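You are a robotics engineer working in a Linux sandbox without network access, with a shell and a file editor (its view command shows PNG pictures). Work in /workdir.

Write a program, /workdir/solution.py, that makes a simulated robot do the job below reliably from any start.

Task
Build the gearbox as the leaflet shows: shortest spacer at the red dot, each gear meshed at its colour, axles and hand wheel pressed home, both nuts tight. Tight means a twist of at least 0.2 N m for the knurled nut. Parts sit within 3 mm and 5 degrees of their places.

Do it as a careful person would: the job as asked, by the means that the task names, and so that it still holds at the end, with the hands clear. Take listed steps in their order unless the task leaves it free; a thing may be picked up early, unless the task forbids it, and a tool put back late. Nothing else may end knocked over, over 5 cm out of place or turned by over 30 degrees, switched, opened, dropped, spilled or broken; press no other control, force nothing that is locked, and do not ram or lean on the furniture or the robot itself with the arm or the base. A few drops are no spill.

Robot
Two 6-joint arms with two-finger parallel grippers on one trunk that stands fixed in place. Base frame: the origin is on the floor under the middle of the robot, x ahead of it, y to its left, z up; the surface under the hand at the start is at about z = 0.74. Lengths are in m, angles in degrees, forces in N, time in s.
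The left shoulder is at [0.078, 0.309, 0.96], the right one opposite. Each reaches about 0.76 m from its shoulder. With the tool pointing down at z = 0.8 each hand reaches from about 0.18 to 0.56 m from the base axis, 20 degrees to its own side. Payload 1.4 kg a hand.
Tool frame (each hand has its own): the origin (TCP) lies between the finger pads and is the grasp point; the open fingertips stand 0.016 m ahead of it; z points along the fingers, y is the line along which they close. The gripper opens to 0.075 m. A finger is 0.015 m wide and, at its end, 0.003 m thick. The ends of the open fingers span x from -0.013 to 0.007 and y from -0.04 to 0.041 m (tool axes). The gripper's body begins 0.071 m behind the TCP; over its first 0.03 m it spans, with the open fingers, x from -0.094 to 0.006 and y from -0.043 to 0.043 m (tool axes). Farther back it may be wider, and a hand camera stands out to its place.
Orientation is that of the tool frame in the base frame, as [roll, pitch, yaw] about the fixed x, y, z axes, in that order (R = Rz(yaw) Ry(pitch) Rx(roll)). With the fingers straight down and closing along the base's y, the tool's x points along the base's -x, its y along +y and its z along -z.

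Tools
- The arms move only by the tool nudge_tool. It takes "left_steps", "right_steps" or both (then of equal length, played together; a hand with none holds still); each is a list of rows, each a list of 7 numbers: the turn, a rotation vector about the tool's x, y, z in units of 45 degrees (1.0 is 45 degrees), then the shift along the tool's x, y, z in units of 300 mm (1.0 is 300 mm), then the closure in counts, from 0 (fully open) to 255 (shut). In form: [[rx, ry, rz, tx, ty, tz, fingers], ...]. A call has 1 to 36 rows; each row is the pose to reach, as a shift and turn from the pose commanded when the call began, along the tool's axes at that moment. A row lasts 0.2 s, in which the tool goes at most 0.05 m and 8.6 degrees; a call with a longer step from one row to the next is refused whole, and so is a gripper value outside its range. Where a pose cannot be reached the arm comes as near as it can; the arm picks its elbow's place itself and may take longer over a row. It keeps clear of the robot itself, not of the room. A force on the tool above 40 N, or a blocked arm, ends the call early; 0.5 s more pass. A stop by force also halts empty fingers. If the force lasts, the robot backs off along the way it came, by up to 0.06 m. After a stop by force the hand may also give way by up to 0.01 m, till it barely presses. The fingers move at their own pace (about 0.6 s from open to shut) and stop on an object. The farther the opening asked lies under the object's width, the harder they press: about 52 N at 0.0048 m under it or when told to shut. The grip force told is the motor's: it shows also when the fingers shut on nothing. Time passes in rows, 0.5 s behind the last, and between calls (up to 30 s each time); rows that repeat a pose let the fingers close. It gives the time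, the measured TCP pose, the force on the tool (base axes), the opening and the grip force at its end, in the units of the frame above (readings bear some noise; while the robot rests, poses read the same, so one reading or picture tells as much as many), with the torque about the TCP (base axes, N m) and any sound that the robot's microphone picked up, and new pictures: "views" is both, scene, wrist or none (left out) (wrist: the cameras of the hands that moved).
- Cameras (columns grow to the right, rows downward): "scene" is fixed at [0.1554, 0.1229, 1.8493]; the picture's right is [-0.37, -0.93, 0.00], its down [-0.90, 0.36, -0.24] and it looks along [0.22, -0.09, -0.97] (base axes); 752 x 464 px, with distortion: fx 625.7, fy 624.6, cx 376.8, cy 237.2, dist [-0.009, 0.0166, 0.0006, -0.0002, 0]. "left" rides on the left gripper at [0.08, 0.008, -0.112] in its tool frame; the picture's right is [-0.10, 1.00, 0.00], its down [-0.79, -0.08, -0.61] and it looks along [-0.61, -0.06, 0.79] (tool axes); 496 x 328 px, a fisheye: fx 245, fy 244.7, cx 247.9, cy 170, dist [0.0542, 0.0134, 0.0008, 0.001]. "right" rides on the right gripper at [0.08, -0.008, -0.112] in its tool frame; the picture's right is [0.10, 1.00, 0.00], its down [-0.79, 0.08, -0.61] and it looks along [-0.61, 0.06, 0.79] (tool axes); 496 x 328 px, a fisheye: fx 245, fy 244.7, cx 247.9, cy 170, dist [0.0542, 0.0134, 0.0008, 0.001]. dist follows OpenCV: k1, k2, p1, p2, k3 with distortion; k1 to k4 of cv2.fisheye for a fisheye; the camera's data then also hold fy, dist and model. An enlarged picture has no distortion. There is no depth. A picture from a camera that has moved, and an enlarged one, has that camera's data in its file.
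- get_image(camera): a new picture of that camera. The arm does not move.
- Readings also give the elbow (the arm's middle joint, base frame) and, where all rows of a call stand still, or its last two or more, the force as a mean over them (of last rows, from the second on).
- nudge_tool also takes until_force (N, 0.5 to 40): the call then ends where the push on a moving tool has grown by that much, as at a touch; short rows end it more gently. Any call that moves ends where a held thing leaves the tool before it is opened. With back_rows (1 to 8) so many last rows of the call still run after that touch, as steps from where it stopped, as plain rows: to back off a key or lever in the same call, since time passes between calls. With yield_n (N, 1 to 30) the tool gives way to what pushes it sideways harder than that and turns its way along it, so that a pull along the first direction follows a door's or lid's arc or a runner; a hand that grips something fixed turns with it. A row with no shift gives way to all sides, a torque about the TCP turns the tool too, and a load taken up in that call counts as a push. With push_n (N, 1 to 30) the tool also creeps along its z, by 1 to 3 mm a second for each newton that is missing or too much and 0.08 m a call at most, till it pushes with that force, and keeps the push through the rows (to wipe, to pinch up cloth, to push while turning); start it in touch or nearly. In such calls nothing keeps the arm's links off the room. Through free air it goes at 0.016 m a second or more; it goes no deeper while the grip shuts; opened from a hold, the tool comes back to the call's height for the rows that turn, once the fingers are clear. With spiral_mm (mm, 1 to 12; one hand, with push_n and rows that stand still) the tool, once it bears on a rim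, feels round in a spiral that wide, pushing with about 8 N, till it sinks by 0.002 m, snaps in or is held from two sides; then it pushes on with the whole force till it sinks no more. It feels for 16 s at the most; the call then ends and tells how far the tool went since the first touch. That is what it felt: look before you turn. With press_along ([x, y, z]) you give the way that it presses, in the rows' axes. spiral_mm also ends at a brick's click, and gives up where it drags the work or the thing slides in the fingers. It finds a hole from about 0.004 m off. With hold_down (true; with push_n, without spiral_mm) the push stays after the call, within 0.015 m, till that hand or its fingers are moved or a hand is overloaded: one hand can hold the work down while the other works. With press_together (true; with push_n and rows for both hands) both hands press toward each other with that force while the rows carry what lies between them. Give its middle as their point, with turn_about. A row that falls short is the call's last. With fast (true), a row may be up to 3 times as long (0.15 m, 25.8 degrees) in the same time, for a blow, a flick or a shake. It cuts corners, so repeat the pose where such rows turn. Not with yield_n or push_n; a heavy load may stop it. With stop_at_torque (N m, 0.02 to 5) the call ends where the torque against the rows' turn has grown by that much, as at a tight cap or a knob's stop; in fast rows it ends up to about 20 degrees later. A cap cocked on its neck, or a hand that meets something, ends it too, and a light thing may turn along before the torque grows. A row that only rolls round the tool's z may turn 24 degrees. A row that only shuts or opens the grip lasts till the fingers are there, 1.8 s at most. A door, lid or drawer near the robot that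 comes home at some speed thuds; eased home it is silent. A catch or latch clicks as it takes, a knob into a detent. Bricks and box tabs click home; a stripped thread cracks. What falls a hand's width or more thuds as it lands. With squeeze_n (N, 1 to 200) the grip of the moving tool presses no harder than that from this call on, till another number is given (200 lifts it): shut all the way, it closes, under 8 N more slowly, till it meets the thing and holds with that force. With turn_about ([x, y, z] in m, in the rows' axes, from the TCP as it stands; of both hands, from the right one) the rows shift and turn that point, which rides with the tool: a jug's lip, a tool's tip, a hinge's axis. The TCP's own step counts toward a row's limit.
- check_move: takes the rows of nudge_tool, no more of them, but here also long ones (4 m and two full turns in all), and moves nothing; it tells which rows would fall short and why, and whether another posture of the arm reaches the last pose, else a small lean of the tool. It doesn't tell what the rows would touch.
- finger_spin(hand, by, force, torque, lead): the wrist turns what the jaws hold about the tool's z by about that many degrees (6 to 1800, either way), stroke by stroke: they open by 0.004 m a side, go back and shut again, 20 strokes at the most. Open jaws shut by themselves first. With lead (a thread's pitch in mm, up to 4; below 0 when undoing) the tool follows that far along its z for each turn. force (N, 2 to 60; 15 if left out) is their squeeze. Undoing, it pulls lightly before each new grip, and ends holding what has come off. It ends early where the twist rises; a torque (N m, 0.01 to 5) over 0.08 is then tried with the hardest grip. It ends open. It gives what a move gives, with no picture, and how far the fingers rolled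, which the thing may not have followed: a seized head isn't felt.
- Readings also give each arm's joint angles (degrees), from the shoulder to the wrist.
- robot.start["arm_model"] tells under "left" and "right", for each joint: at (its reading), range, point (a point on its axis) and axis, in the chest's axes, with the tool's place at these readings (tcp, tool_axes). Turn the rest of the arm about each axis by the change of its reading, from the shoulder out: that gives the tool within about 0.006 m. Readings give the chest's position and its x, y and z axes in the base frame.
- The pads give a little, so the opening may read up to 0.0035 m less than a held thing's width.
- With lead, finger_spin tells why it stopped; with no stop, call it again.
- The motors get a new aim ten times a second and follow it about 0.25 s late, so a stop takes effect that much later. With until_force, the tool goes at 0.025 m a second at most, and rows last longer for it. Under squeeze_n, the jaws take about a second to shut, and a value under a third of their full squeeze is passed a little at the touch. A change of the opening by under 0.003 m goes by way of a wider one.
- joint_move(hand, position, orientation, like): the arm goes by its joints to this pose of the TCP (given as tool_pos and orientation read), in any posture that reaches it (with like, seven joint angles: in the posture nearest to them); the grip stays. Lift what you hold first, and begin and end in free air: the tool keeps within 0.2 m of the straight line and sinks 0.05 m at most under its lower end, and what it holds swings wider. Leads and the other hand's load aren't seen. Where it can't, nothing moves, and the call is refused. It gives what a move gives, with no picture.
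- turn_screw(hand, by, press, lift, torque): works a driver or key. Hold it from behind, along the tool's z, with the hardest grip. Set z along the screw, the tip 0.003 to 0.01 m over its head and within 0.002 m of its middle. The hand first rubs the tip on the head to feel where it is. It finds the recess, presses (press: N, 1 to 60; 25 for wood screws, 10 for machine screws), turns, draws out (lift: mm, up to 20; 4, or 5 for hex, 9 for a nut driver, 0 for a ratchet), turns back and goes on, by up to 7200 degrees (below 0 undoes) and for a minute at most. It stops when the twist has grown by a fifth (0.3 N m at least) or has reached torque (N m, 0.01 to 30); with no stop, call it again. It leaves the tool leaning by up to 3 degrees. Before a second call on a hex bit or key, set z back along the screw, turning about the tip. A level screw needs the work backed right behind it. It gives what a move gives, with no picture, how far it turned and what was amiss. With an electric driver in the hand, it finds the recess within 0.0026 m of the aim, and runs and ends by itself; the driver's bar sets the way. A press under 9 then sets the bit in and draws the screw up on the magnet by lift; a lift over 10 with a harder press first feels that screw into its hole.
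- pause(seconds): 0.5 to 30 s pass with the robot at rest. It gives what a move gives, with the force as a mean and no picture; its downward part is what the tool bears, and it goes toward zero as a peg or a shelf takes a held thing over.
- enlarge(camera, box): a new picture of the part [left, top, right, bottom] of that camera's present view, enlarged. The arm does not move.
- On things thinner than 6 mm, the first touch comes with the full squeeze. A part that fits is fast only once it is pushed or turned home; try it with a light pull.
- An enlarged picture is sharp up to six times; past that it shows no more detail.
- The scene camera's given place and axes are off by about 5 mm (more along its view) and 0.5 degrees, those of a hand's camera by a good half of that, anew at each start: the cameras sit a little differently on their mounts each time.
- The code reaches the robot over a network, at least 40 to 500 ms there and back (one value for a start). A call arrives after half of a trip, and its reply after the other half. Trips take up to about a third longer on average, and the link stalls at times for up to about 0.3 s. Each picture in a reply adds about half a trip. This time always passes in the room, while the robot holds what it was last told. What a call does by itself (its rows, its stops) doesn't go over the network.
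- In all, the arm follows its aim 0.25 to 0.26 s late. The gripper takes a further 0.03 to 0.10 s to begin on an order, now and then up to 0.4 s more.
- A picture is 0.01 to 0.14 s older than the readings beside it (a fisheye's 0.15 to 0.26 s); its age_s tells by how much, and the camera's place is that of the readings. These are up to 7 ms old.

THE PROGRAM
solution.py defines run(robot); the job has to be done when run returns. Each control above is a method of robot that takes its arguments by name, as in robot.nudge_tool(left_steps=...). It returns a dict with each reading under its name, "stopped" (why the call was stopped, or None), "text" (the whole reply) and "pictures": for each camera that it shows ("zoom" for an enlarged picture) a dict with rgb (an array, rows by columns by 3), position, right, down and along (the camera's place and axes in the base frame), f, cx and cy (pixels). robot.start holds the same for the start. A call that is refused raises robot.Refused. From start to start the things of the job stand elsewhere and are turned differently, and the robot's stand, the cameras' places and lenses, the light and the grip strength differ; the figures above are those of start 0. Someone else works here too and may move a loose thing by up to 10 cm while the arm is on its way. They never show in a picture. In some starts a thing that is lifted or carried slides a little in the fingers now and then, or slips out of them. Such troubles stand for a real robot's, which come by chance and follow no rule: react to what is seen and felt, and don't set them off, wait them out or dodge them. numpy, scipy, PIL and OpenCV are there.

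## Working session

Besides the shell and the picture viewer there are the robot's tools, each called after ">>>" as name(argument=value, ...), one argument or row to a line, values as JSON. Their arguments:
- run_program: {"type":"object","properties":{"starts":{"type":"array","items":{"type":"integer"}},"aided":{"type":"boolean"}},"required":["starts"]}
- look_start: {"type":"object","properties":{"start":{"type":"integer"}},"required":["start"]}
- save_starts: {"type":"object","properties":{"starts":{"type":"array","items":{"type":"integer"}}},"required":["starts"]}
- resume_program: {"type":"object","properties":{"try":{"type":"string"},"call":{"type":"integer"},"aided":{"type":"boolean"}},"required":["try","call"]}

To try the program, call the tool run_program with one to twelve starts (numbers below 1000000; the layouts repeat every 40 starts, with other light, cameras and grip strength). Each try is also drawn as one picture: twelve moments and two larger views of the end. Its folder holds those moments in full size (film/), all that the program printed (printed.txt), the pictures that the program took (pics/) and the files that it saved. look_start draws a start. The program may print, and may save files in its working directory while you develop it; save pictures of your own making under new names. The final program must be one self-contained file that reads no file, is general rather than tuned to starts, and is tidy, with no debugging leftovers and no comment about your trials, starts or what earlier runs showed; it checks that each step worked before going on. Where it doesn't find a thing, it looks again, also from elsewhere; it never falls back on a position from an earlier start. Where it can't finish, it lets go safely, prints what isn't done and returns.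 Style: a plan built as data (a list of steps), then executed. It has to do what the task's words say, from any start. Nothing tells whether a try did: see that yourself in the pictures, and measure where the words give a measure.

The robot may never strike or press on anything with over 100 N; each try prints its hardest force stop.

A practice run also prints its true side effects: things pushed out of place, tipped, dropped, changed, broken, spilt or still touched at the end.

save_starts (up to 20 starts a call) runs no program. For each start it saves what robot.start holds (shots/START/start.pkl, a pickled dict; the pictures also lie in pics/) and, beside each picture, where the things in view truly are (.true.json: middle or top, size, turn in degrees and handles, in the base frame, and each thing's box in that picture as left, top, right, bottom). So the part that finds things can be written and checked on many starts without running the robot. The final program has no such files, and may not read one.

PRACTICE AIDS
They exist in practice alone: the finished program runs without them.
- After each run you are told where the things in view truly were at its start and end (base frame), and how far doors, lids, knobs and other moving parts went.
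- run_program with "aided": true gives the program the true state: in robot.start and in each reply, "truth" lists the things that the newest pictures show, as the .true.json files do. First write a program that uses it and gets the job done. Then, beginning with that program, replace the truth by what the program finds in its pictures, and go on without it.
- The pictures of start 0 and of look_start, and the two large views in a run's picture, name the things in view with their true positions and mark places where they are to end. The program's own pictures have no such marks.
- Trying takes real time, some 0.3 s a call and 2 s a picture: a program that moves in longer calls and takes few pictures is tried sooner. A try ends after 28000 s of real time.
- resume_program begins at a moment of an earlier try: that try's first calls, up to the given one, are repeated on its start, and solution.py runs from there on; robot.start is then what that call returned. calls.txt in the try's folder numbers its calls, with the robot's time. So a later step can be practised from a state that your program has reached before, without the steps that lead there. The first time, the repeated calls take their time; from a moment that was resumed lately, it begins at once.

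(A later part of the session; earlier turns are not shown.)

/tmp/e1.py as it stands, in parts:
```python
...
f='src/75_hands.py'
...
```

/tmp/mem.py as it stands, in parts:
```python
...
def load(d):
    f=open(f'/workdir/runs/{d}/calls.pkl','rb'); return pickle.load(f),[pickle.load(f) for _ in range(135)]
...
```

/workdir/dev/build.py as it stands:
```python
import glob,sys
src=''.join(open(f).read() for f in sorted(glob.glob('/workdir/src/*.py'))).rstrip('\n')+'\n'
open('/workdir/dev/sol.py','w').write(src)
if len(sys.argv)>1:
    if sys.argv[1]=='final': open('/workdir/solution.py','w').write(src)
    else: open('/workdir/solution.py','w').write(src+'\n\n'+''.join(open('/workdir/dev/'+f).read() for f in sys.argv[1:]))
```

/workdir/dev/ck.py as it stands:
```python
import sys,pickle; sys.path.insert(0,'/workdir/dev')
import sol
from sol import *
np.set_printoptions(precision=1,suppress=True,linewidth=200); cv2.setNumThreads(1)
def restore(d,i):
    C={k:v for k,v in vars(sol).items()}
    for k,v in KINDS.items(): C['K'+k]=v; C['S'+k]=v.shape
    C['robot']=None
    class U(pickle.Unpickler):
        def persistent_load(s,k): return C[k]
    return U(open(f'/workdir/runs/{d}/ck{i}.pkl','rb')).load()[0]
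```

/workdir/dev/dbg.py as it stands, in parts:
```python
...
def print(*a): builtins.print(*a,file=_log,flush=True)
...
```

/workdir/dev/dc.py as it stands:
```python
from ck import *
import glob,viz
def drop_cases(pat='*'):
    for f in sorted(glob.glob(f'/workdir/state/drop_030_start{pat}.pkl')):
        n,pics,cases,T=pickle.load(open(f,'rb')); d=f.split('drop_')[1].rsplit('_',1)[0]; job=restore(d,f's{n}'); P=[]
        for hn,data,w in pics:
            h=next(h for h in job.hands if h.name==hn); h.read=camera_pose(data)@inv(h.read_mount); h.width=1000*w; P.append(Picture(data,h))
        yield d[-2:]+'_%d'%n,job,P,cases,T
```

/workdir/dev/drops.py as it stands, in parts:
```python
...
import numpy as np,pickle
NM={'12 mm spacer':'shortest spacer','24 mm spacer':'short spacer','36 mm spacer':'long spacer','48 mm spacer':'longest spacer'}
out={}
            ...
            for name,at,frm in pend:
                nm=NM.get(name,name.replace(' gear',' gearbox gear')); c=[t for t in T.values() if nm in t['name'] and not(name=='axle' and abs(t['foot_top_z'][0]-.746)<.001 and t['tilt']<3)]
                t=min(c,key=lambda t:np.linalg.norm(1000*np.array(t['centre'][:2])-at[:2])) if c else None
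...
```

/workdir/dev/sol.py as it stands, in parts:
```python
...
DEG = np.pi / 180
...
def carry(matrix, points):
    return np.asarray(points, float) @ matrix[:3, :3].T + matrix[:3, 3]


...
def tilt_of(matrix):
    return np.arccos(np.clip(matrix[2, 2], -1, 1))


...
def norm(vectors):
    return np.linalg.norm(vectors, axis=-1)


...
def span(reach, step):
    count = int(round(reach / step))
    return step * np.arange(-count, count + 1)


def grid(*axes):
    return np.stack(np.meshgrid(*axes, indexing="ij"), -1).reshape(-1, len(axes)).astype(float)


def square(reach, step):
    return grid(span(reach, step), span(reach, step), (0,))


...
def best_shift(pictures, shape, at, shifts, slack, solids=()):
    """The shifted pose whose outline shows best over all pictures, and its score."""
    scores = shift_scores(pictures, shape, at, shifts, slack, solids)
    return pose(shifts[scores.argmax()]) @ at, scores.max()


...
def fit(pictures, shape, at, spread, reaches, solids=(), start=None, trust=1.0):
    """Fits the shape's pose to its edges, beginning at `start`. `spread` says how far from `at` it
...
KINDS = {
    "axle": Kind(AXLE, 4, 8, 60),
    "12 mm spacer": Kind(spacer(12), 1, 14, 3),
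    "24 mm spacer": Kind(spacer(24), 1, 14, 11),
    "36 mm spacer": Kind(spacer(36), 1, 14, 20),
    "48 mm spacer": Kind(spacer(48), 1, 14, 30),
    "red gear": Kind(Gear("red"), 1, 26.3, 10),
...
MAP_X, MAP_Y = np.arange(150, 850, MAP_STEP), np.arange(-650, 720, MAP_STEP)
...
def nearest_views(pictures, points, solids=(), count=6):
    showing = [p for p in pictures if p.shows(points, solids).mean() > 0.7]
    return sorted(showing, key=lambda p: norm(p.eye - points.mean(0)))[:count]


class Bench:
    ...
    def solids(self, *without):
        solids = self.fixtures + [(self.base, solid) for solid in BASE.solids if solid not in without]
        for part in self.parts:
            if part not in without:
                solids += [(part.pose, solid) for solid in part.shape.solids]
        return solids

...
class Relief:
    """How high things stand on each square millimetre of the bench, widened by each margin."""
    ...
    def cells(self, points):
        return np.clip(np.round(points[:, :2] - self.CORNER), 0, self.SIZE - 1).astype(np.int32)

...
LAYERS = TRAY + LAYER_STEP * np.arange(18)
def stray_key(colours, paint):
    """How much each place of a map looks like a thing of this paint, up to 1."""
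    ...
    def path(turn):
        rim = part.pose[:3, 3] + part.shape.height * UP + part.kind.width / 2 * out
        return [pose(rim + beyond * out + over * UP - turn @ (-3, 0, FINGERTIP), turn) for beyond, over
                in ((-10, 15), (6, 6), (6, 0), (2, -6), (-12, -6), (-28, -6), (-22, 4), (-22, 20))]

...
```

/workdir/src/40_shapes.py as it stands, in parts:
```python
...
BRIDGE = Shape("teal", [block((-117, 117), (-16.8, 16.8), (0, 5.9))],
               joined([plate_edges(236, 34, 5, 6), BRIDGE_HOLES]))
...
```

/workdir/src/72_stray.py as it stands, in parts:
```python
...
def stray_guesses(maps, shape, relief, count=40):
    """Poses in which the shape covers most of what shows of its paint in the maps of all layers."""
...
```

```bash
cd /workdir && export OMP_NUM_THREADS=1; cat >> src/72_stray.py <<'E'
def find_stray(pictures, maps, shape, solids):
    """Fits of a part that may lie anywhere and in any way; the best first."""
    cue, found, fits = shape.cues[0], [], []
    for _, at in stray_guesses(maps, shape, Relief(solids)):
        near = [(place, solid) for place, solid in solids
                if norm((carry(place, solid.corners.mean(0)) - at[:3, 3])[:2]) < 150]
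        views = nearest_views(pictures, carry(at, shape.corners[::5]), near)
        at, score = best_shift(views, cue, at, grid(*[span(5, 2.5)] * 2, span(9, 3)), 2.5, near)
        found.append((score, at, views, near))
    for score, at, views, near in sorted(found, key=lambda each: -each[0])[:6]:
        best = fit(views, cue, at, (4, 4, 4, 0.1, 0.1, 0.1 * (shape is BRIDGE)), (4, 3, 2, 1.5), near)
        fits.append((score, best.support, best_shift(views, cue, best.pose, square(0, 1), 1.5, near)[1], best.pose, at))
    return fits


E
python3 dev/build.py; cat > dev/t_stray.py <<'E'
import sys,time; sys.path.insert(0,'/workdir/dev')
from dc import *
NM={'12 mm spacer':'shortest spacer','24 mm spacer':'short spacer','36 mm spacer':'long spacer','48 mm spacer':'longest spacer'}
for name,job,P,cases,T in drop_cases(sys.argv[2] if len(sys.argv)>2 else '*'):
    for nm,at,_ in cases:
        if sys.argv[1] not in nm: continue
        maps=np.load(f'/workdir/state/maps_{name}.npy').astype(np.float32); sh=KINDS[nm].shape; t0=time.time()
        fits=find_stray(P,maps,sh,job.bench.solids()); s0,sup,sc,p,_=max(fits,key=lambda f:f[1]+f[2]); c=carry(p,sh.middle)
        C=[t for t in T if NM.get(nm,nm.replace(' gear',' gearbox gear')) in t['name']]; t=min(C,key=lambda t:norm(1000*np.array(t['centre'])-c),default=None)
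        print(name,nm[:5],'%.2f %.2f %.2f'%(s0,sup,sc),'tilt %.0f'%(tilt_of(p)/DEG),*((t['tilt'],(c-1000*np.array(t['centre'])).round()) if t else (c.round(),)),'%.0fs'%(time.time()-t0),flush=True)
E
(python3 dev/t_stray.py axle; python3 dev/t_stray.py pillar;python3 dev/t_stray.py spacer) > /tmp/o1 2>&1 & (python3 dev/t_stray.py gear; python3 dev/t_stray.py nut; python3 dev/t_stray.py bridge) > /tmp/o2 2>&1; wait; paste /tmp/o1 /tmp/o2 | tr -s ' '
```

```text
40_354 axle 0.39 0.66 0.41 tilt 88 104 [ -53. -113. -6.] 3s	Traceback (most recent call last):
Traceback (most recent call last):	 File "/workdir/dev/t_stray.py", line 8, in <module>
 File "/workdir/dev/t_stray.py", line 8, in <module>	 fits=find_stray(P,maps,sh,job.bench.solids()); s0,sup,sc,p,_=max(fits,key=lambda f:f[1]+f[2]); c=carry(p,sh.middle)
 fits=find_stray(P,maps,sh,job.bench.solids()); s0,sup,sc,p,_=max(fits,key=lambda f:f[1]+f[2]); c=carry(p,sh.middle)	 File "/workdir/dev/sol.py", line 1533, in find_stray
 File "/workdir/dev/sol.py", line 1533, in find_stray	 at, score = best_shift(views, cue, at, grid(*[span(5, 2.5)] * 2, span(9, 3)), 2.5, near)
 at, score = best_shift(views, cue, at, grid(*[span(5, 2.5)] * 2, span(9, 3)), 2.5, near)	 ~~~~~~~~~~^^^^^^^^^^^^^^^^^^^^^^^^^^^^^^^^^^^^^^^^^^^^^^^^^^^^^^^^^^^^^^^^^^
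 File "/workdir/dev/sol.py", line 596, in best_shift	 scores = shift_scores(pictures, shape, at, shifts, slack, solids)
 scores = shift_scores(pictures, shape, at, shifts, slack, solids)	 File "/workdir/dev/sol.py", line 588, in shift_scores
 File "/workdir/dev/sol.py", line 588, in shift_scores	 scores, counts = zip(*(outline_scores(p, cue, at, shifts, slack, solids) for p in pictures))
 scores, counts = zip(*(outline_scores(p, cue, at, shifts, slack, solids) for p in pictures))	 ^^^^^^^^^^^^^^
ValueError: not enough values to unpack (expected 2, got 0)	40_354 nut 0.55 0.63 0.61 tilt 17 [505. -4. 755.] 2s
40_354 pilla 0.69 0.82 0.79 tilt 90 90 [-1. -4. 0.] 2s	40_433 nut 0.82 0.93 0.80 tilt 2 [447. -58. 747.] 2s
40_433 pilla 0.69 0.83 0.78 tilt 89 90 [-1. -3. -0.] 2s	41_312 nut 0.79 0.93 0.77 tilt 1 [396. -69. 746.] 2s
Traceback (most recent call last):	Traceback (most recent call last):
 File "/workdir/dev/t_stray.py", line 8, in <module>	 File "/workdir/dev/t_stray.py", line 8, in <module>
 fits=find_stray(P,maps,sh,job.bench.solids()); s0,sup,sc,p,_=max(fits,key=lambda f:f[1]+f[2]); c=carry(p,sh.middle)	 fits=find_stray(P,maps,sh,job.bench.solids()); s0,sup,sc,p,_=max(fits,key=lambda f:f[1]+f[2]); c=carry(p,sh.middle)
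 File "/workdir/dev/sol.py", line 1533, in find_stray	 File "/workdir/dev/sol.py", line 1533, in find_stray
 at, score = best_shift(views, cue, at, grid(*[span(5, 2.5)] * 2, span(9, 3)), 2.5, near)	 at, score = best_shift(views, cue, at, grid(*[span(5, 2.5)] * 2, span(9, 3)), 2.5, near)
 File "/workdir/dev/sol.py", line 596, in best_shift	 File "/workdir/dev/sol.py", line 596, in best_shift
 scores = shift_scores(pictures, shape, at, shifts, slack, solids)	 scores = shift_scores(pictures, shape, at, shifts, slack, solids)
 File "/workdir/dev/sol.py", line 588, in shift_scores	 File "/workdir/dev/sol.py", line 588, in shift_scores
 scores, counts = zip(*(outline_scores(p, cue, at, shifts, slack, solids) for p in pictures))	 scores, counts = zip(*(outline_scores(p, cue, at, shifts, slack, solids) for p in pictures))
ValueError: not enough values to unpack (expected 2, got 0)	ValueError: not enough values to unpack (expected 2, got 0)
Traceback (most recent call last):	40_433 bridg 0.51 0.94 0.71 tilt 2 2 [ 1. -2. -1.] 5s
 File "/workdir/dev/t_stray.py", line 8, in <module>	Traceback (most recent call last):
 fits=find_stray(P,maps,sh,job.bench.solids()); s0,sup,sc,p,_=max(fits,key=lambda f:f[1]+f[2]); c=carry(p,sh.middle)	 File "/workdir/dev/t_stray.py", line 8, in <module>
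 File "/workdir/dev/sol.py", line 1533, in find_stray	 fits=find_stray(P,maps,sh,job.bench.solids()); s0,sup,sc,p,_=max(fits,key=lambda f:f[1]+f[2]); c=carry(p,sh.middle)
 at, score = best_shift(views, cue, at, grid(*[span(5, 2.5)] * 2, span(9, 3)), 2.5, near)	 File "/workdir/dev/sol.py", line 1533, in find_stray
 File "/workdir/dev/sol.py", line 596, in best_shift	 ~~~~~~~~~~^^^^^^^^^^^^^^^^^^^^^^^^^^^^^^^^^^^^^^^^^^^^^^^^^^^^^^^^^^^^^^^^^^
 scores = shift_scores(pictures, shape, at, shifts, slack, solids)	 File "/workdir/dev/sol.py", line 596, in best_shift
 File "/workdir/dev/sol.py", line 588, in shift_scores	 scores = shift_scores(pictures, shape, at, shifts, slack, solids)
 scores, counts = zip(*(outline_scores(p, cue, at, shifts, slack, solids) for p in pictures))	 File "/workdir/dev/sol.py", line 588, in shift_scores
ValueError: not enough values to unpack (expected 2, got 0)	 ^^^^^^^^^^^^^^
	ValueError: not enough values to unpack (expected 2, got 0)
```

```bash
cd /workdir && export OMP_NUM_THREADS=1; cat > /tmp/t.py <<'E'
import sys; sys.path.insert(0,'/workdir/dev')
from dc import *
ims=[]
for name,job,P,cases,T in drop_cases('4[01]_3*'):
    maps=np.load(f'/workdir/state/maps_{name}.npy').astype(np.float32); ims.append(maps[1].clip(0,255).astype(np.uint8)); relief=Relief(job.bench.solids())
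    for paint in ('steel','red','black'):
        volume = np.dstack([stray_key(c, paint) for c in maps]); taken = relief.heights[..., 2][tuple(relief.cells(grid(MAP_X, MAP_Y)).T)]
        volume *= LAYERS >= taken.reshape(*volume.shape[:2], 1); ims.append((255*np.dstack([volume[...,a:b].max(2) for a,b in ((0,2),(0,5),(0,18))])).astype(np.uint8))
viz.grid(ims,2)
E
python3 /tmp/t.py
```

```text
(no output)
```

View /tmp/a.png

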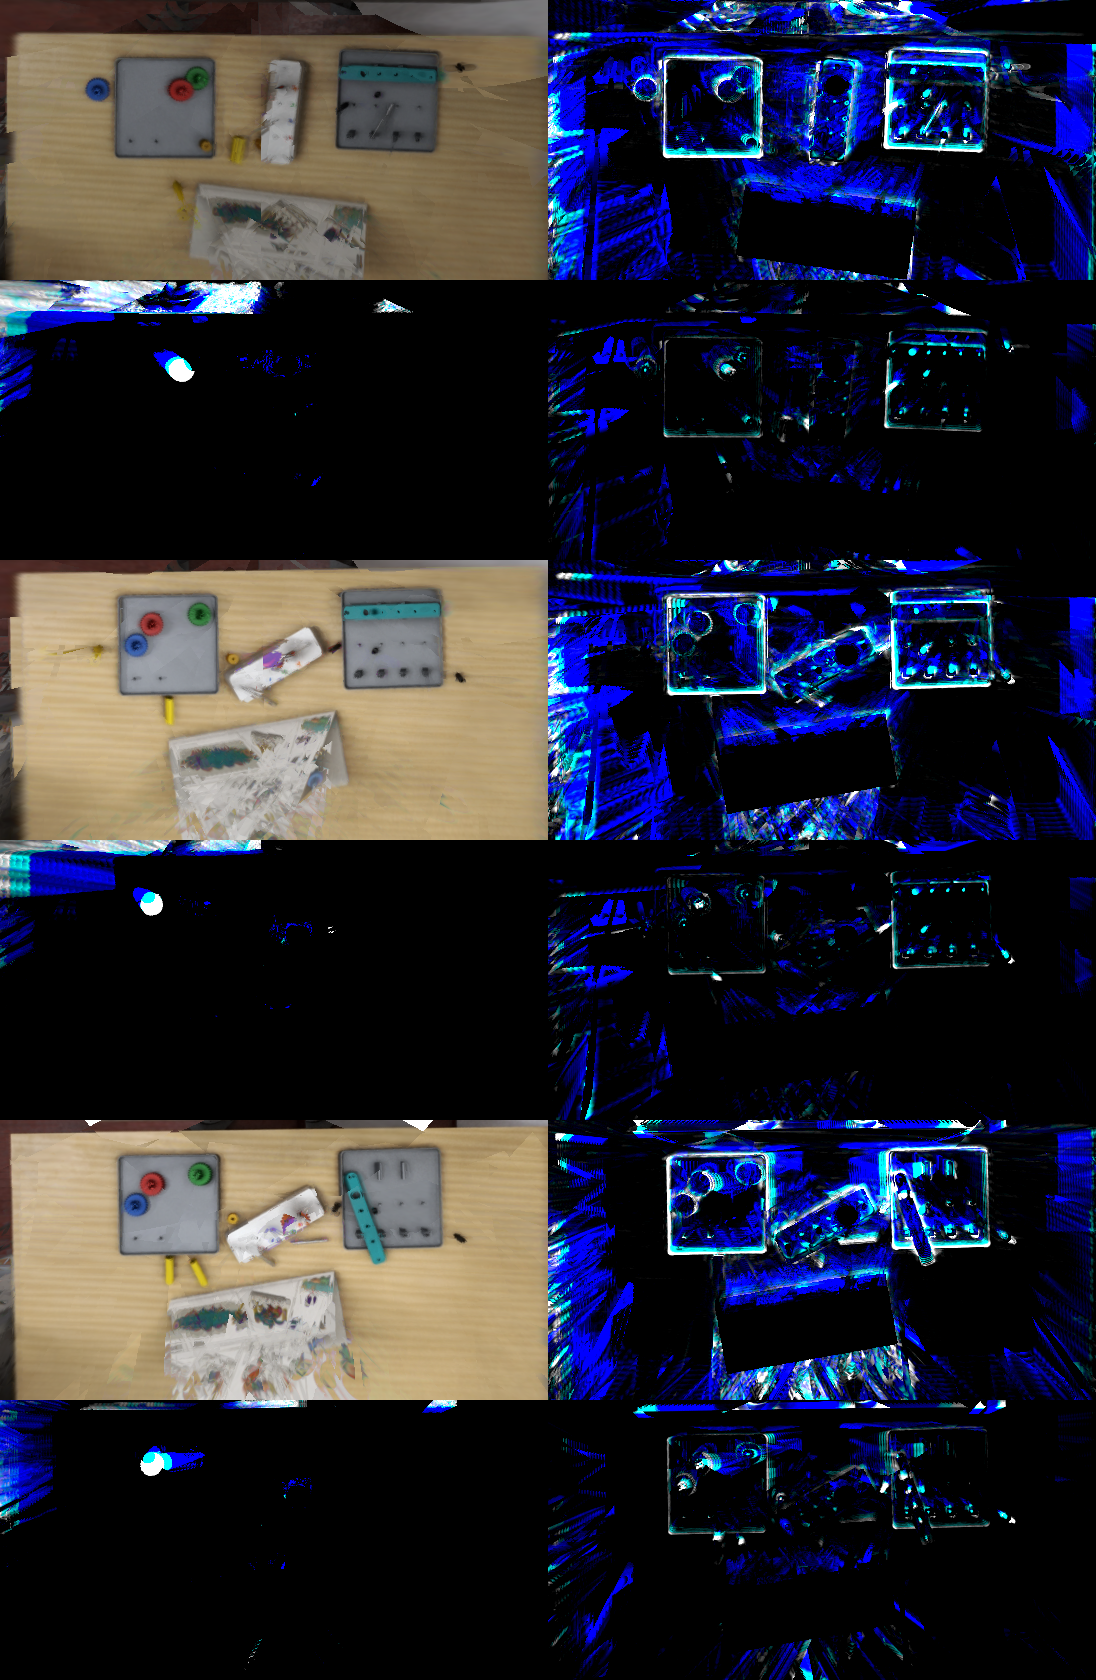

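```bash
cd /workdir; wc -l src/*; ls dev runs 2>/dev/null | head -150
```

```text
   165 src/10_base.py
   229 src/20_arm.py
   264 src/30_vision.py
   182 src/40_shapes.py
    51 src/45_parts.py
    76 src/50_calib.py
   149 src/60_bench.py
   187 src/65_search.py
   178 src/70_room.py
    59 src/72_stray.py
   147 src/75_hands.py
   254 src/80_mount.py
    86 src/85_screw.py
   163 src/90_job.py
  2190 total
dev:
__pycache__
build.py
cases.py
ck.py
cl.py
dbg.py
dc.py
drops.py
ed.py
em0.py
em1.py
em2.py
em3.py
em4.py
fake.py
fing0.py
ga.py
gb.py
gd.py
lib0.py
mkcases.py
mkstate.py
mv.py
pnp.pkl
pnp0.py
rec.py
replay.py
slip.py
sm.py
sol.py
sol026.py
sol027.py
st.py
t_base.py
t_loc.py
t_look.py
t_plan.py
t_seat.py
t_shape.py
t_size.py
t_stock.py
t_stray.py
taps.py
tl.py
tp.py
trk.py
viz.py
x_all.py
x_axle.py
x_close.py
x_drop.py
x_far.py
x_full.py
x_joint.py
x_lib.py
x_probe.py
x_rep.py
x_sp.py
x_survey.py
x_t.py
x_touch.py

runs:
002_start0
003_start0
004_start0
004_start12
004_start18
005_start9
006_start0
006_start12
006_start18
007_start0
007_start12
007_start18
008_start0
009_start1
009_start10
009_start2
009_start3
009_start4
009_start5
009_start6
009_start7
009_start8
009_start9
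010_start0
011_start0
012_start0
013_start0
014_start0
015_start0
016_start0
017_start0
018_start0
019_start0
020_start0
021_start0
022_start0
023_start0
024_start0
025_start0
026_start0
026_start1
026_start10
026_start11
026_start2
026_start3
026_start4
026_start5
026_start6
026_start7
026_start8
026_start9
027_start13
027_start14
027_start15
027_start17
027_start40
028_start47
028_start7
029_start11
029_start12
029_start14
029_start16
029_start18
029_start19
029_start42
029_start43
029_start44
029_start50
029_start7
030_start40
030_start41
030_start42
030_start45
030_start46
030_start48
030_start49
030_start52
030_start54
030_start56
```

```bash
cd /workdir; cat src/10_base.py src/20_arm.py
```

```text
"""Builds the gearbox with two arms, guided by the hand cameras.

The arms are first calibrated against the base plate, then the bench is surveyed, and the steps
of PLAN are carried out one by one, each checked in pictures before the next begins.
Lengths are in mm, angles in radians, and poses are 4 x 4 matrices in the robot's base frame.
"""
import functools
import itertools
from collections import namedtuple

import cv2
import numpy as np
from scipy.optimize import linear_sum_assignment
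from scipy.spatial import ConvexHull
from scipy.spatial.transform import Rotation

DEG = np.pi / 180
TABLE = 740.0                   # heights of the bench top and of a tray's floor
TRAY = 744.0
PLATE = 22.0                    # thickness of the base plate
AXLE_X = (-60.45, -20.15, 20.15, 60.45)     # along the plate, from the red dot to the orange one
STUD_X = (-108.0, 108.0)
STUD_TOP = 82.0                 # heights over the plate
AXLE_TOP = 72.0
HUB_TOP = 82.0
THREAD = 6.4                    # how far a nut has to be screwed down, at one mm a turn
UP = np.array([0.0, 0.0, 1.0])


class Trouble(Exception):
    """A step did not work out as it should."""


# ---------------------------------------------------------------- geometry

def rot(vector):
    return cv2.Rodrigues(np.asarray(vector, float))[0]


def rotvec(matrix):
    return Rotation.from_matrix(matrix[:3, :3]).as_rotvec()


def pose(place=(0, 0, 0), turn=None):
    result = np.eye(4)
    result[:3, 3] = place
    if turn is not None:
        result[:3, :3] = turn
    return result


def upright(x, y, z, yaw=0.0):
    return pose((x, y, z), rot(yaw * UP))


def twist(six):
    """The pose made of a shift (first three numbers) and a rotation vector (last three)."""
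    return pose(six[:3], rot(six[3:]))


def untwist(matrix):
    return np.r_[matrix[:3, 3], rotvec(matrix)]


def inv(matrix):
    return pose(-matrix[:3, :3].T @ matrix[:3, 3], matrix[:3, :3].T)


def carry(matrix, points):
    return np.asarray(points, float) @ matrix[:3, :3].T + matrix[:3, 3]


def carry_spread(matrix, covariance):
    """The covariance of a small shift and turn, told in the frame that this pose is given in."""
    turn, lever = np.kron(np.eye(2), matrix[:3, :3]), np.eye(6)
    lever[:3, 3:] = np.cross(np.eye(3), matrix[:3, 3])
    return lever @ turn @ covariance @ (lever @ turn).T


def raised(matrix, height):
    return pose(height * UP) @ matrix


def turned(matrix, vector, about):
    """The pose turned by a rotation vector about a point, both given in the base frame."""
    return pose(about, rot(vector)) @ pose(-np.asarray(about)) @ matrix


def yaw_of(matrix):
    return np.arctan2(matrix[1, 0], matrix[0, 0])


def tilt_of(matrix):
    return np.arccos(np.clip(matrix[2, 2], -1, 1))


def wrap(angle, period=2 * np.pi):
    return (angle + period / 2) % period - period / 2


def norm(vectors):
    return np.linalg.norm(vectors, axis=-1)


def unit(vectors):
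    return vectors / (norm(vectors)[..., None] + 1e-12)


def radial(angles):
    angles = np.asarray(angles, float)
    return np.stack([np.cos(angles), np.sin(angles), np.zeros_like(angles)], -1)


def span(reach, step):
    count = int(round(reach / step))
    return step * np.arange(-count, count + 1)


def grid(*axes):
    return np.stack(np.meshgrid(*axes, indexing="ij"), -1).reshape(-1, len(axes)).astype(float)


def square(reach, step):
    return grid(span(reach, step), span(reach, step), (0,))


class Solid:
    """A convex body, for telling what hides or touches what."""

    def __init__(self, corners):
        self.corners = np.asarray(corners, float)
        planes = np.unique(ConvexHull(self.corners).equations.round(6), axis=0)
        self.normals, self.offsets = planes[:, :3], planes[:, 3]

    def skin(self, step):
        """Points all over its surface."""
        points = []
        for face in self.corners[ConvexHull(self.corners).simplices]:
            shares = np.linspace(0, 1, 2 + int(2 * norm(np.ptp(face, axis=0)) / step))
            shares = grid(shares, shares)
            points.append(face[0] + shares[shares.sum(1) < 1.001] @ (face[1:] - face[0]))
        points = np.vstack(points)
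        _, some = np.unique(np.round(points / step), axis=0, return_index=True)
        return np.vstack([self.corners, points[some]])

    def blocks(self, eye, points, beyond=-0.8):
        """Whether the line of sight to each point, lengthened by `beyond`, meets the body."""
        rays = points - eye
        length = norm(rays)
        rate = (rays / length[:, None]) @ self.normals.T
        cross = -(self.normals @ eye + self.offsets) / np.where(rate == 0, 1e-12, rate)
        enter = np.where(rate < 0, cross, 0).max(1)
        leave = np.where(rate < 0, np.inf, cross).min(1)
        return enter < np.minimum(leave, length + beyond)


def block(xs, ys, zs):
    return Solid(grid(xs, ys, zs))


def drum(radius, low, high, x=0.0):
    ring = radius * radial(np.arange(16) * np.pi / 8)
    return Solid(np.vstack([ring + (x, 0, low), ring + (x, 0, high)]))


# ---------------------------------------------------------------- the arms

# The arm with its upper arm upright and its forearm level, from the foot of the first joint.
JOINT_POINTS = np.array([[0, 0, 0], [20, 0, 40.9], [20, 0, 304.9], [265, 0, 364.9],
                         [265, 0, 290.9], [265, 0, 290.9]])
JOINT_AXES = np.array([[0, 0, 1], [0, 1, 0], [0, 1, 0], [0, 1, 0], [1, 0, 0], [0, 0, 1]], float)
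JOINT_RANGE = DEG * np.array([[-120, 120], [-60, 118], [-48, 85], [-178, -2], [-88, 88],
                              [-118, 118]])
TOOL_DOWN = np.diag([-1.0, 1.0, -1.0])
TOOL_AT_ZERO = pose((221, 0, 124.6), TOOL_DOWN)
LINK_MASS = np.array([0.1, 1.2, 0.9, 0.45, 0.35, 0.7])
LINK_MIDDLE = np.array([[20, 0, 41], [20, 0, 173], [142, 0, 335], [285, 0, 328], [265, 0, 256],
                        [265, 0, 225]])
FULL_OPEN = 75.0
FINGERTIP = 14.5                # how far the fingers stand ahead of the tool's origin

# What an arm's readings leave out, each with its usual value and its spread: joint offsets, sag
# for each N m, the camera's shift and turn on its mount, and the shift and turn of the whole arm.
ERROR_MEAN = np.r_[np.zeros(6), DEG * np.array([0.045, 0.06, 0.45, 1.1]), np.zeros(9),
                   DEG * np.array([0, -0.8, 0])]
ERROR_SPREAD = np.r_[DEG * np.array([0.7, 1, 1, 4, 4, 4]), DEG * np.array([0.02, 0.06, 0.2, 0.5]),
                     [3, 3, 3], [0.3 * DEG] * 3, [12, 12, 8], DEG * np.array([0.2, 0.5, 0.1])]
MOUNT_ERROR = slice(10, 16)
RESTING = np.diag([1.3] * 3 + [0.4 * DEG] * 3) ** 2     # how a tool comes to rest off its command


def link_poses(angles, foot):
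    links, link = [], pose(foot)
    for angle, point, axis in zip(angles, JOINT_POINTS, JOINT_AXES):
        turn = rot(angle * axis)
        link = link @ pose(point - turn @ point, turn)
        links.append(link)
    return np.array(links)


def forward(angles, foot):
    return link_poses(angles, foot)[-1] @ TOOL_AT_ZERO


def inverse(tool, foot):
    """The joint angles for a tool pose; out of reach, the elbow comes out straight."""
    wrist = carry(tool, (-44, 0, -166.3)) - foot
    swing = np.arctan2(wrist[1], wrist[0])
    local = rot(-swing * UP) @ tool[:3, :3] @ TOOL_DOWN
    pitch = np.arctan2(local[0, 2], local[2, 2])
    out = np.hypot(wrist[0], wrist[1]) + 74 * np.sin(pitch) - 20
    high = wrist[2] + 74 * np.cos(pitch) - 40.9
    upper, fore = 264.0, np.hypot(245, 60)
    bend = np.arccos(np.clip((out ** 2 + high ** 2 - upper ** 2 - fore ** 2) / (2 * upper * fore),
                             -1, 1))
    shoulder = np.arctan2(out, high) - np.arctan2(fore * np.sin(bend), upper + fore * np.cos(bend))
    elbow = bend - np.arctan2(245, 60)
    return np.array([swing, shoulder, elbow, pitch - shoulder - elbow,
                     -np.arcsin(np.clip(local[1, 2], -1, 1)), np.arctan2(local[1, 0], local[1, 1])])


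def joint_room(angles):
    return np.minimum(angles - JOINT_RANGE[:, 0], JOINT_RANGE[:, 1] - angles).min()


def gravity_torques(links):
    turns, places = links[:, :3, :3], links[:, :3, 3]
    middles, points, axes = (np.einsum("nij,nj->ni", turns, v)
                             for v in (LINK_MIDDLE, JOINT_POINTS, JOINT_AXES))
    lever = np.cumsum((LINK_MASS[:, None] * (middles + places))[::-1], 0)[::-1] \
        - np.cumsum(LINK_MASS[::-1])[::-1, None] * (points + places)
    return 9.81e-3 * (lever[:, 0] * axes[:, 1] - lever[:, 1] * axes[:, 0])


def true_tool(read, foot, error):
    """Where the tool really is when it is read at this pose."""
    angles = inverse(read, foot)
    links = link_poses(angles, foot)
    bent = angles + error[:6] + np.r_[0, error[6:10], 0] * gravity_torques(links)
    return pose(foot) @ twist(error[16:]) @ link_poses(bent, np.zeros(3))[-1] @ inv(links[-1]) @ read


def tool_turn(yaw, lean=0.0):
    """Fingers down, the camera facing toward `yaw`, the fingertips leant that way by `lean`."""
    return rot(yaw * UP) @ TOOL_DOWN @ rot((0, -lean, 0))


def finger(side, *levels):
    """A piece of a finger, from (z, back edge, inner face, outer face) at each level."""
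    return Solid([(x, side * y, z) for z, back, inner, outer in levels
                  for x in (back, 5.7) for y in (inner, outer)])


FINGER_LEVELS = ((FINGERTIP, -5.3, 0, 2.8), (-14.5, -31.3, 0.3, 8), (-44, -60, 2, 21),
                 (-50, -94, 0, 25), (-68, -94, 0, 28))
FINGERS = {side: [finger(side, *FINGER_LEVELS[i:i + 2]) for i in range(4)] for side in (-1, 1)}
HAND_BODY = [block((-94, 7), (-52, 52), (-62, -86)), drum(31, -200, -86, x=-44),
             block((-90, -44), (-20, 20), (-115, -86))]
CAMERA_STALK = block((-15, 94), (-21, 21), (-126, -98))
WRIST_MOTOR = block((235, 365), (-35, 35), (258, 400))
HAND_CORNERS = np.vstack([solid.corners for solid in HAND_BODY + [CAMERA_STALK]])
DECK_FRONT, DECK_TOP = 166.0, 866.0     # the robot's body, on which the arms stand


def hand_solids(tool, width):
    solids = [(tool, solid) for solid in HAND_BODY]
    for side, pieces in FINGERS.items():
        at = tool @ pose((0, side * width / 2, 0))
        solids += [(at, piece) for piece in pieces]
    return solids


class Hand:
    """One arm with its gripper and camera. Its poses are true ones unless named `read`."""

    def __init__(self, robot, name):
        self.robot, self.name = robot, name
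        model, start = robot.start["arm_model"][name], robot.start
        self.side = np.sign(model["point"][0][1])
        chest = 1000 * np.round(start["chest position"], 3)
        self.foot = chest + 1000 * np.array(model["point"][0])
        self.lens = start["pictures"][name]
        self.error = ERROR_MEAN.copy()
        self.white = np.ones(3)         # the colour in which its camera shows white
        self.heard = ""
        self.note(start)
        self.read = pose(chest + 1000 * np.array(model["tcp"]),
                         rot(rotvec(np.array(model["tool_axes"]).T)))
        self.read_mount = inv(self.read) @ camera_pose(self.lens)
        self.aim = self.read            # the pose last commanded, as it would be read
        self.doubt = np.zeros((6, 6))   # its covariance: after a stop it is only roughly known
        self.opening = FULL_OPEN        # the opening last commanded
        self.holds = None               # the part in the fingers, and its pose in the tool's frame
        self.grip = None

    def call(self, control, **arguments):
        try:
            return getattr(self.robot, control)(**arguments)
        except self.robot.Refused as refusal:
            raise Trouble(f"the robot refused a call ({refusal})") from refusal

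    def note(self, reply):
        self.reply = reply
        self.heard += " ".join(line for line in reply["text"].splitlines() if "heard" in line)
        self.read = pose(1000 * np.array(reply[self.name + "_tool_pos"]), Rotation.from_euler(
            "xyz", reply[self.name + "_orientation"], degrees=True).as_matrix())
        self.width = 1000 * reply[self.name + "_grip_width"]
        self.force = np.array(reply.get(self.name + "_mean force", reply[self.name + "_ft_force"]))
        return reply

    @property
    def tool(self):
        return true_tool(self.read, self.foot, self.error)

    @property
    def mount(self):
        return self.read_mount @ twist(self.error[MOUNT_ERROR])

    def reading_for(self, tool):
        read = tool
        for _ in range(4):
            read = read @ inv(true_tool(read, self.foot, self.error)) @ tool
        return read

    def angles_for(self, tool):
        """Close to the joint angles that would be read with the tool at this pose."""
        mounted = inv(pose(self.foot) @ twist(self.error[16:])) @ tool
        sag = np.r_[0, self.error[6:10], 0] * (0, 10, 5, 0.3, 0, 0)
        return inverse(mounted, np.zeros(3)) - self.error[:6] - sag

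    def room(self, tool):
        """How far the nearest joint stays from its end; none if the hand would meet the body."""
        angles = self.angles_for(tool)
        x, _, z = carry(forward(angles, self.foot), HAND_CORNERS).T
        return joint_room(angles) if ((x > DECK_FRONT) | (z > DECK_TOP)).all() else 0.0

    def bearing(self, point):
        return np.arctan2(point[1] - self.foot[1], point[0] - self.foot[0])

    def send(self, aims, opening=None, **options):
        """Plays commanded poses, one to a row. Gives why the arm was stopped, or None."""
        if opening is not None:
            self.opening = float(np.clip(opening, 0, FULL_OPEN))
        closure = 255 * (1 - self.opening / FULL_OPEN)
        for first in range(0, len(aims), 36):
            chunk = aims[first:first + 36]
            steps = [untwist(inv(self.aim) @ aim) for aim in chunk]
            rows = [np.r_[s[3:] / (45 * DEG), s[:3] / 300, closure].tolist() for s in steps]
            reply = self.note(self.call("nudge_tool", **{self.name + "_steps": rows}, **options))
            self.aim, self.doubt = chunk[-1], carry_spread(inv(chunk[-1]) @ self.aim, self.doubt)
            if reply["stopped"] or "out of reach" in reply["text"]:
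                self.aim, self.doubt = self.read, 9 * RESTING
            if reply["stopped"]:
                return reply["stopped"]
        return None

    def move(self, *tools, step=25.0, opening=None, **options):
        """Goes in straight lines through these poses, by `step` mm to a row at the most."""
        aims, last = [], self.aim
        for tool in tools:
            way = untwist(inv(last) @ self.reading_for(tool))
            count = 1 + int(max(norm(way[:3]) / step, norm(way[3:]) / min(7 * DEG, step * DEG)))
            aims += [last @ twist(way * (i + 1) / count) for i in range(count)]
            last = aims[-1]
        return self.send(aims + aims[-1:] * (step > 5), opening, **options)

    def take_aim(self):
        """In free air, corrects what is known of the commanded pose by where the tool rests."""
        miss = untwist(inv(self.aim) @ self.read)
        if norm(miss[:3]) > 7:
            self.doubt = self.doubt + 9 * RESTING
        gain = self.doubt @ np.linalg.inv(self.doubt + RESTING)
        self.aim, self.doubt = self.aim @ twist(gain @ miss), self.doubt - gain @ self.doubt

    def fingers(self, opening, **options):
        self.send([self.aim], opening, **options)

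    def look(self, points=None, margin=4.0):
        """A picture: the whole view, or enlarged round these points of the base frame."""
        if points is None:
            data = self.call("get_image", camera=self.name)["pictures"][self.name]
        else:
            pixels = lens_pixels(self.lens, carry(inv(self.tool @ self.mount), points))
            size = np.array(self.lens["rgb"].shape[1::-1])
            half = np.minimum(np.maximum(np.ptp(pixels, axis=0) / 2 + margin, 42), size / 2)
            middle = np.clip((pixels.min(0) + pixels.max(0)) / 2, half, size - half)
            box = [int(round(v)) for v in np.r_[middle - half, middle + half]]
            data = self.call("enlarge", camera=self.name, box=box)["pictures"]["zoom"]
        self.read = camera_pose(data) @ inv(self.read_mount)
        if self.holds:
            self.holds.pose = self.tool @ self.grip
        return Picture(data, self)
```

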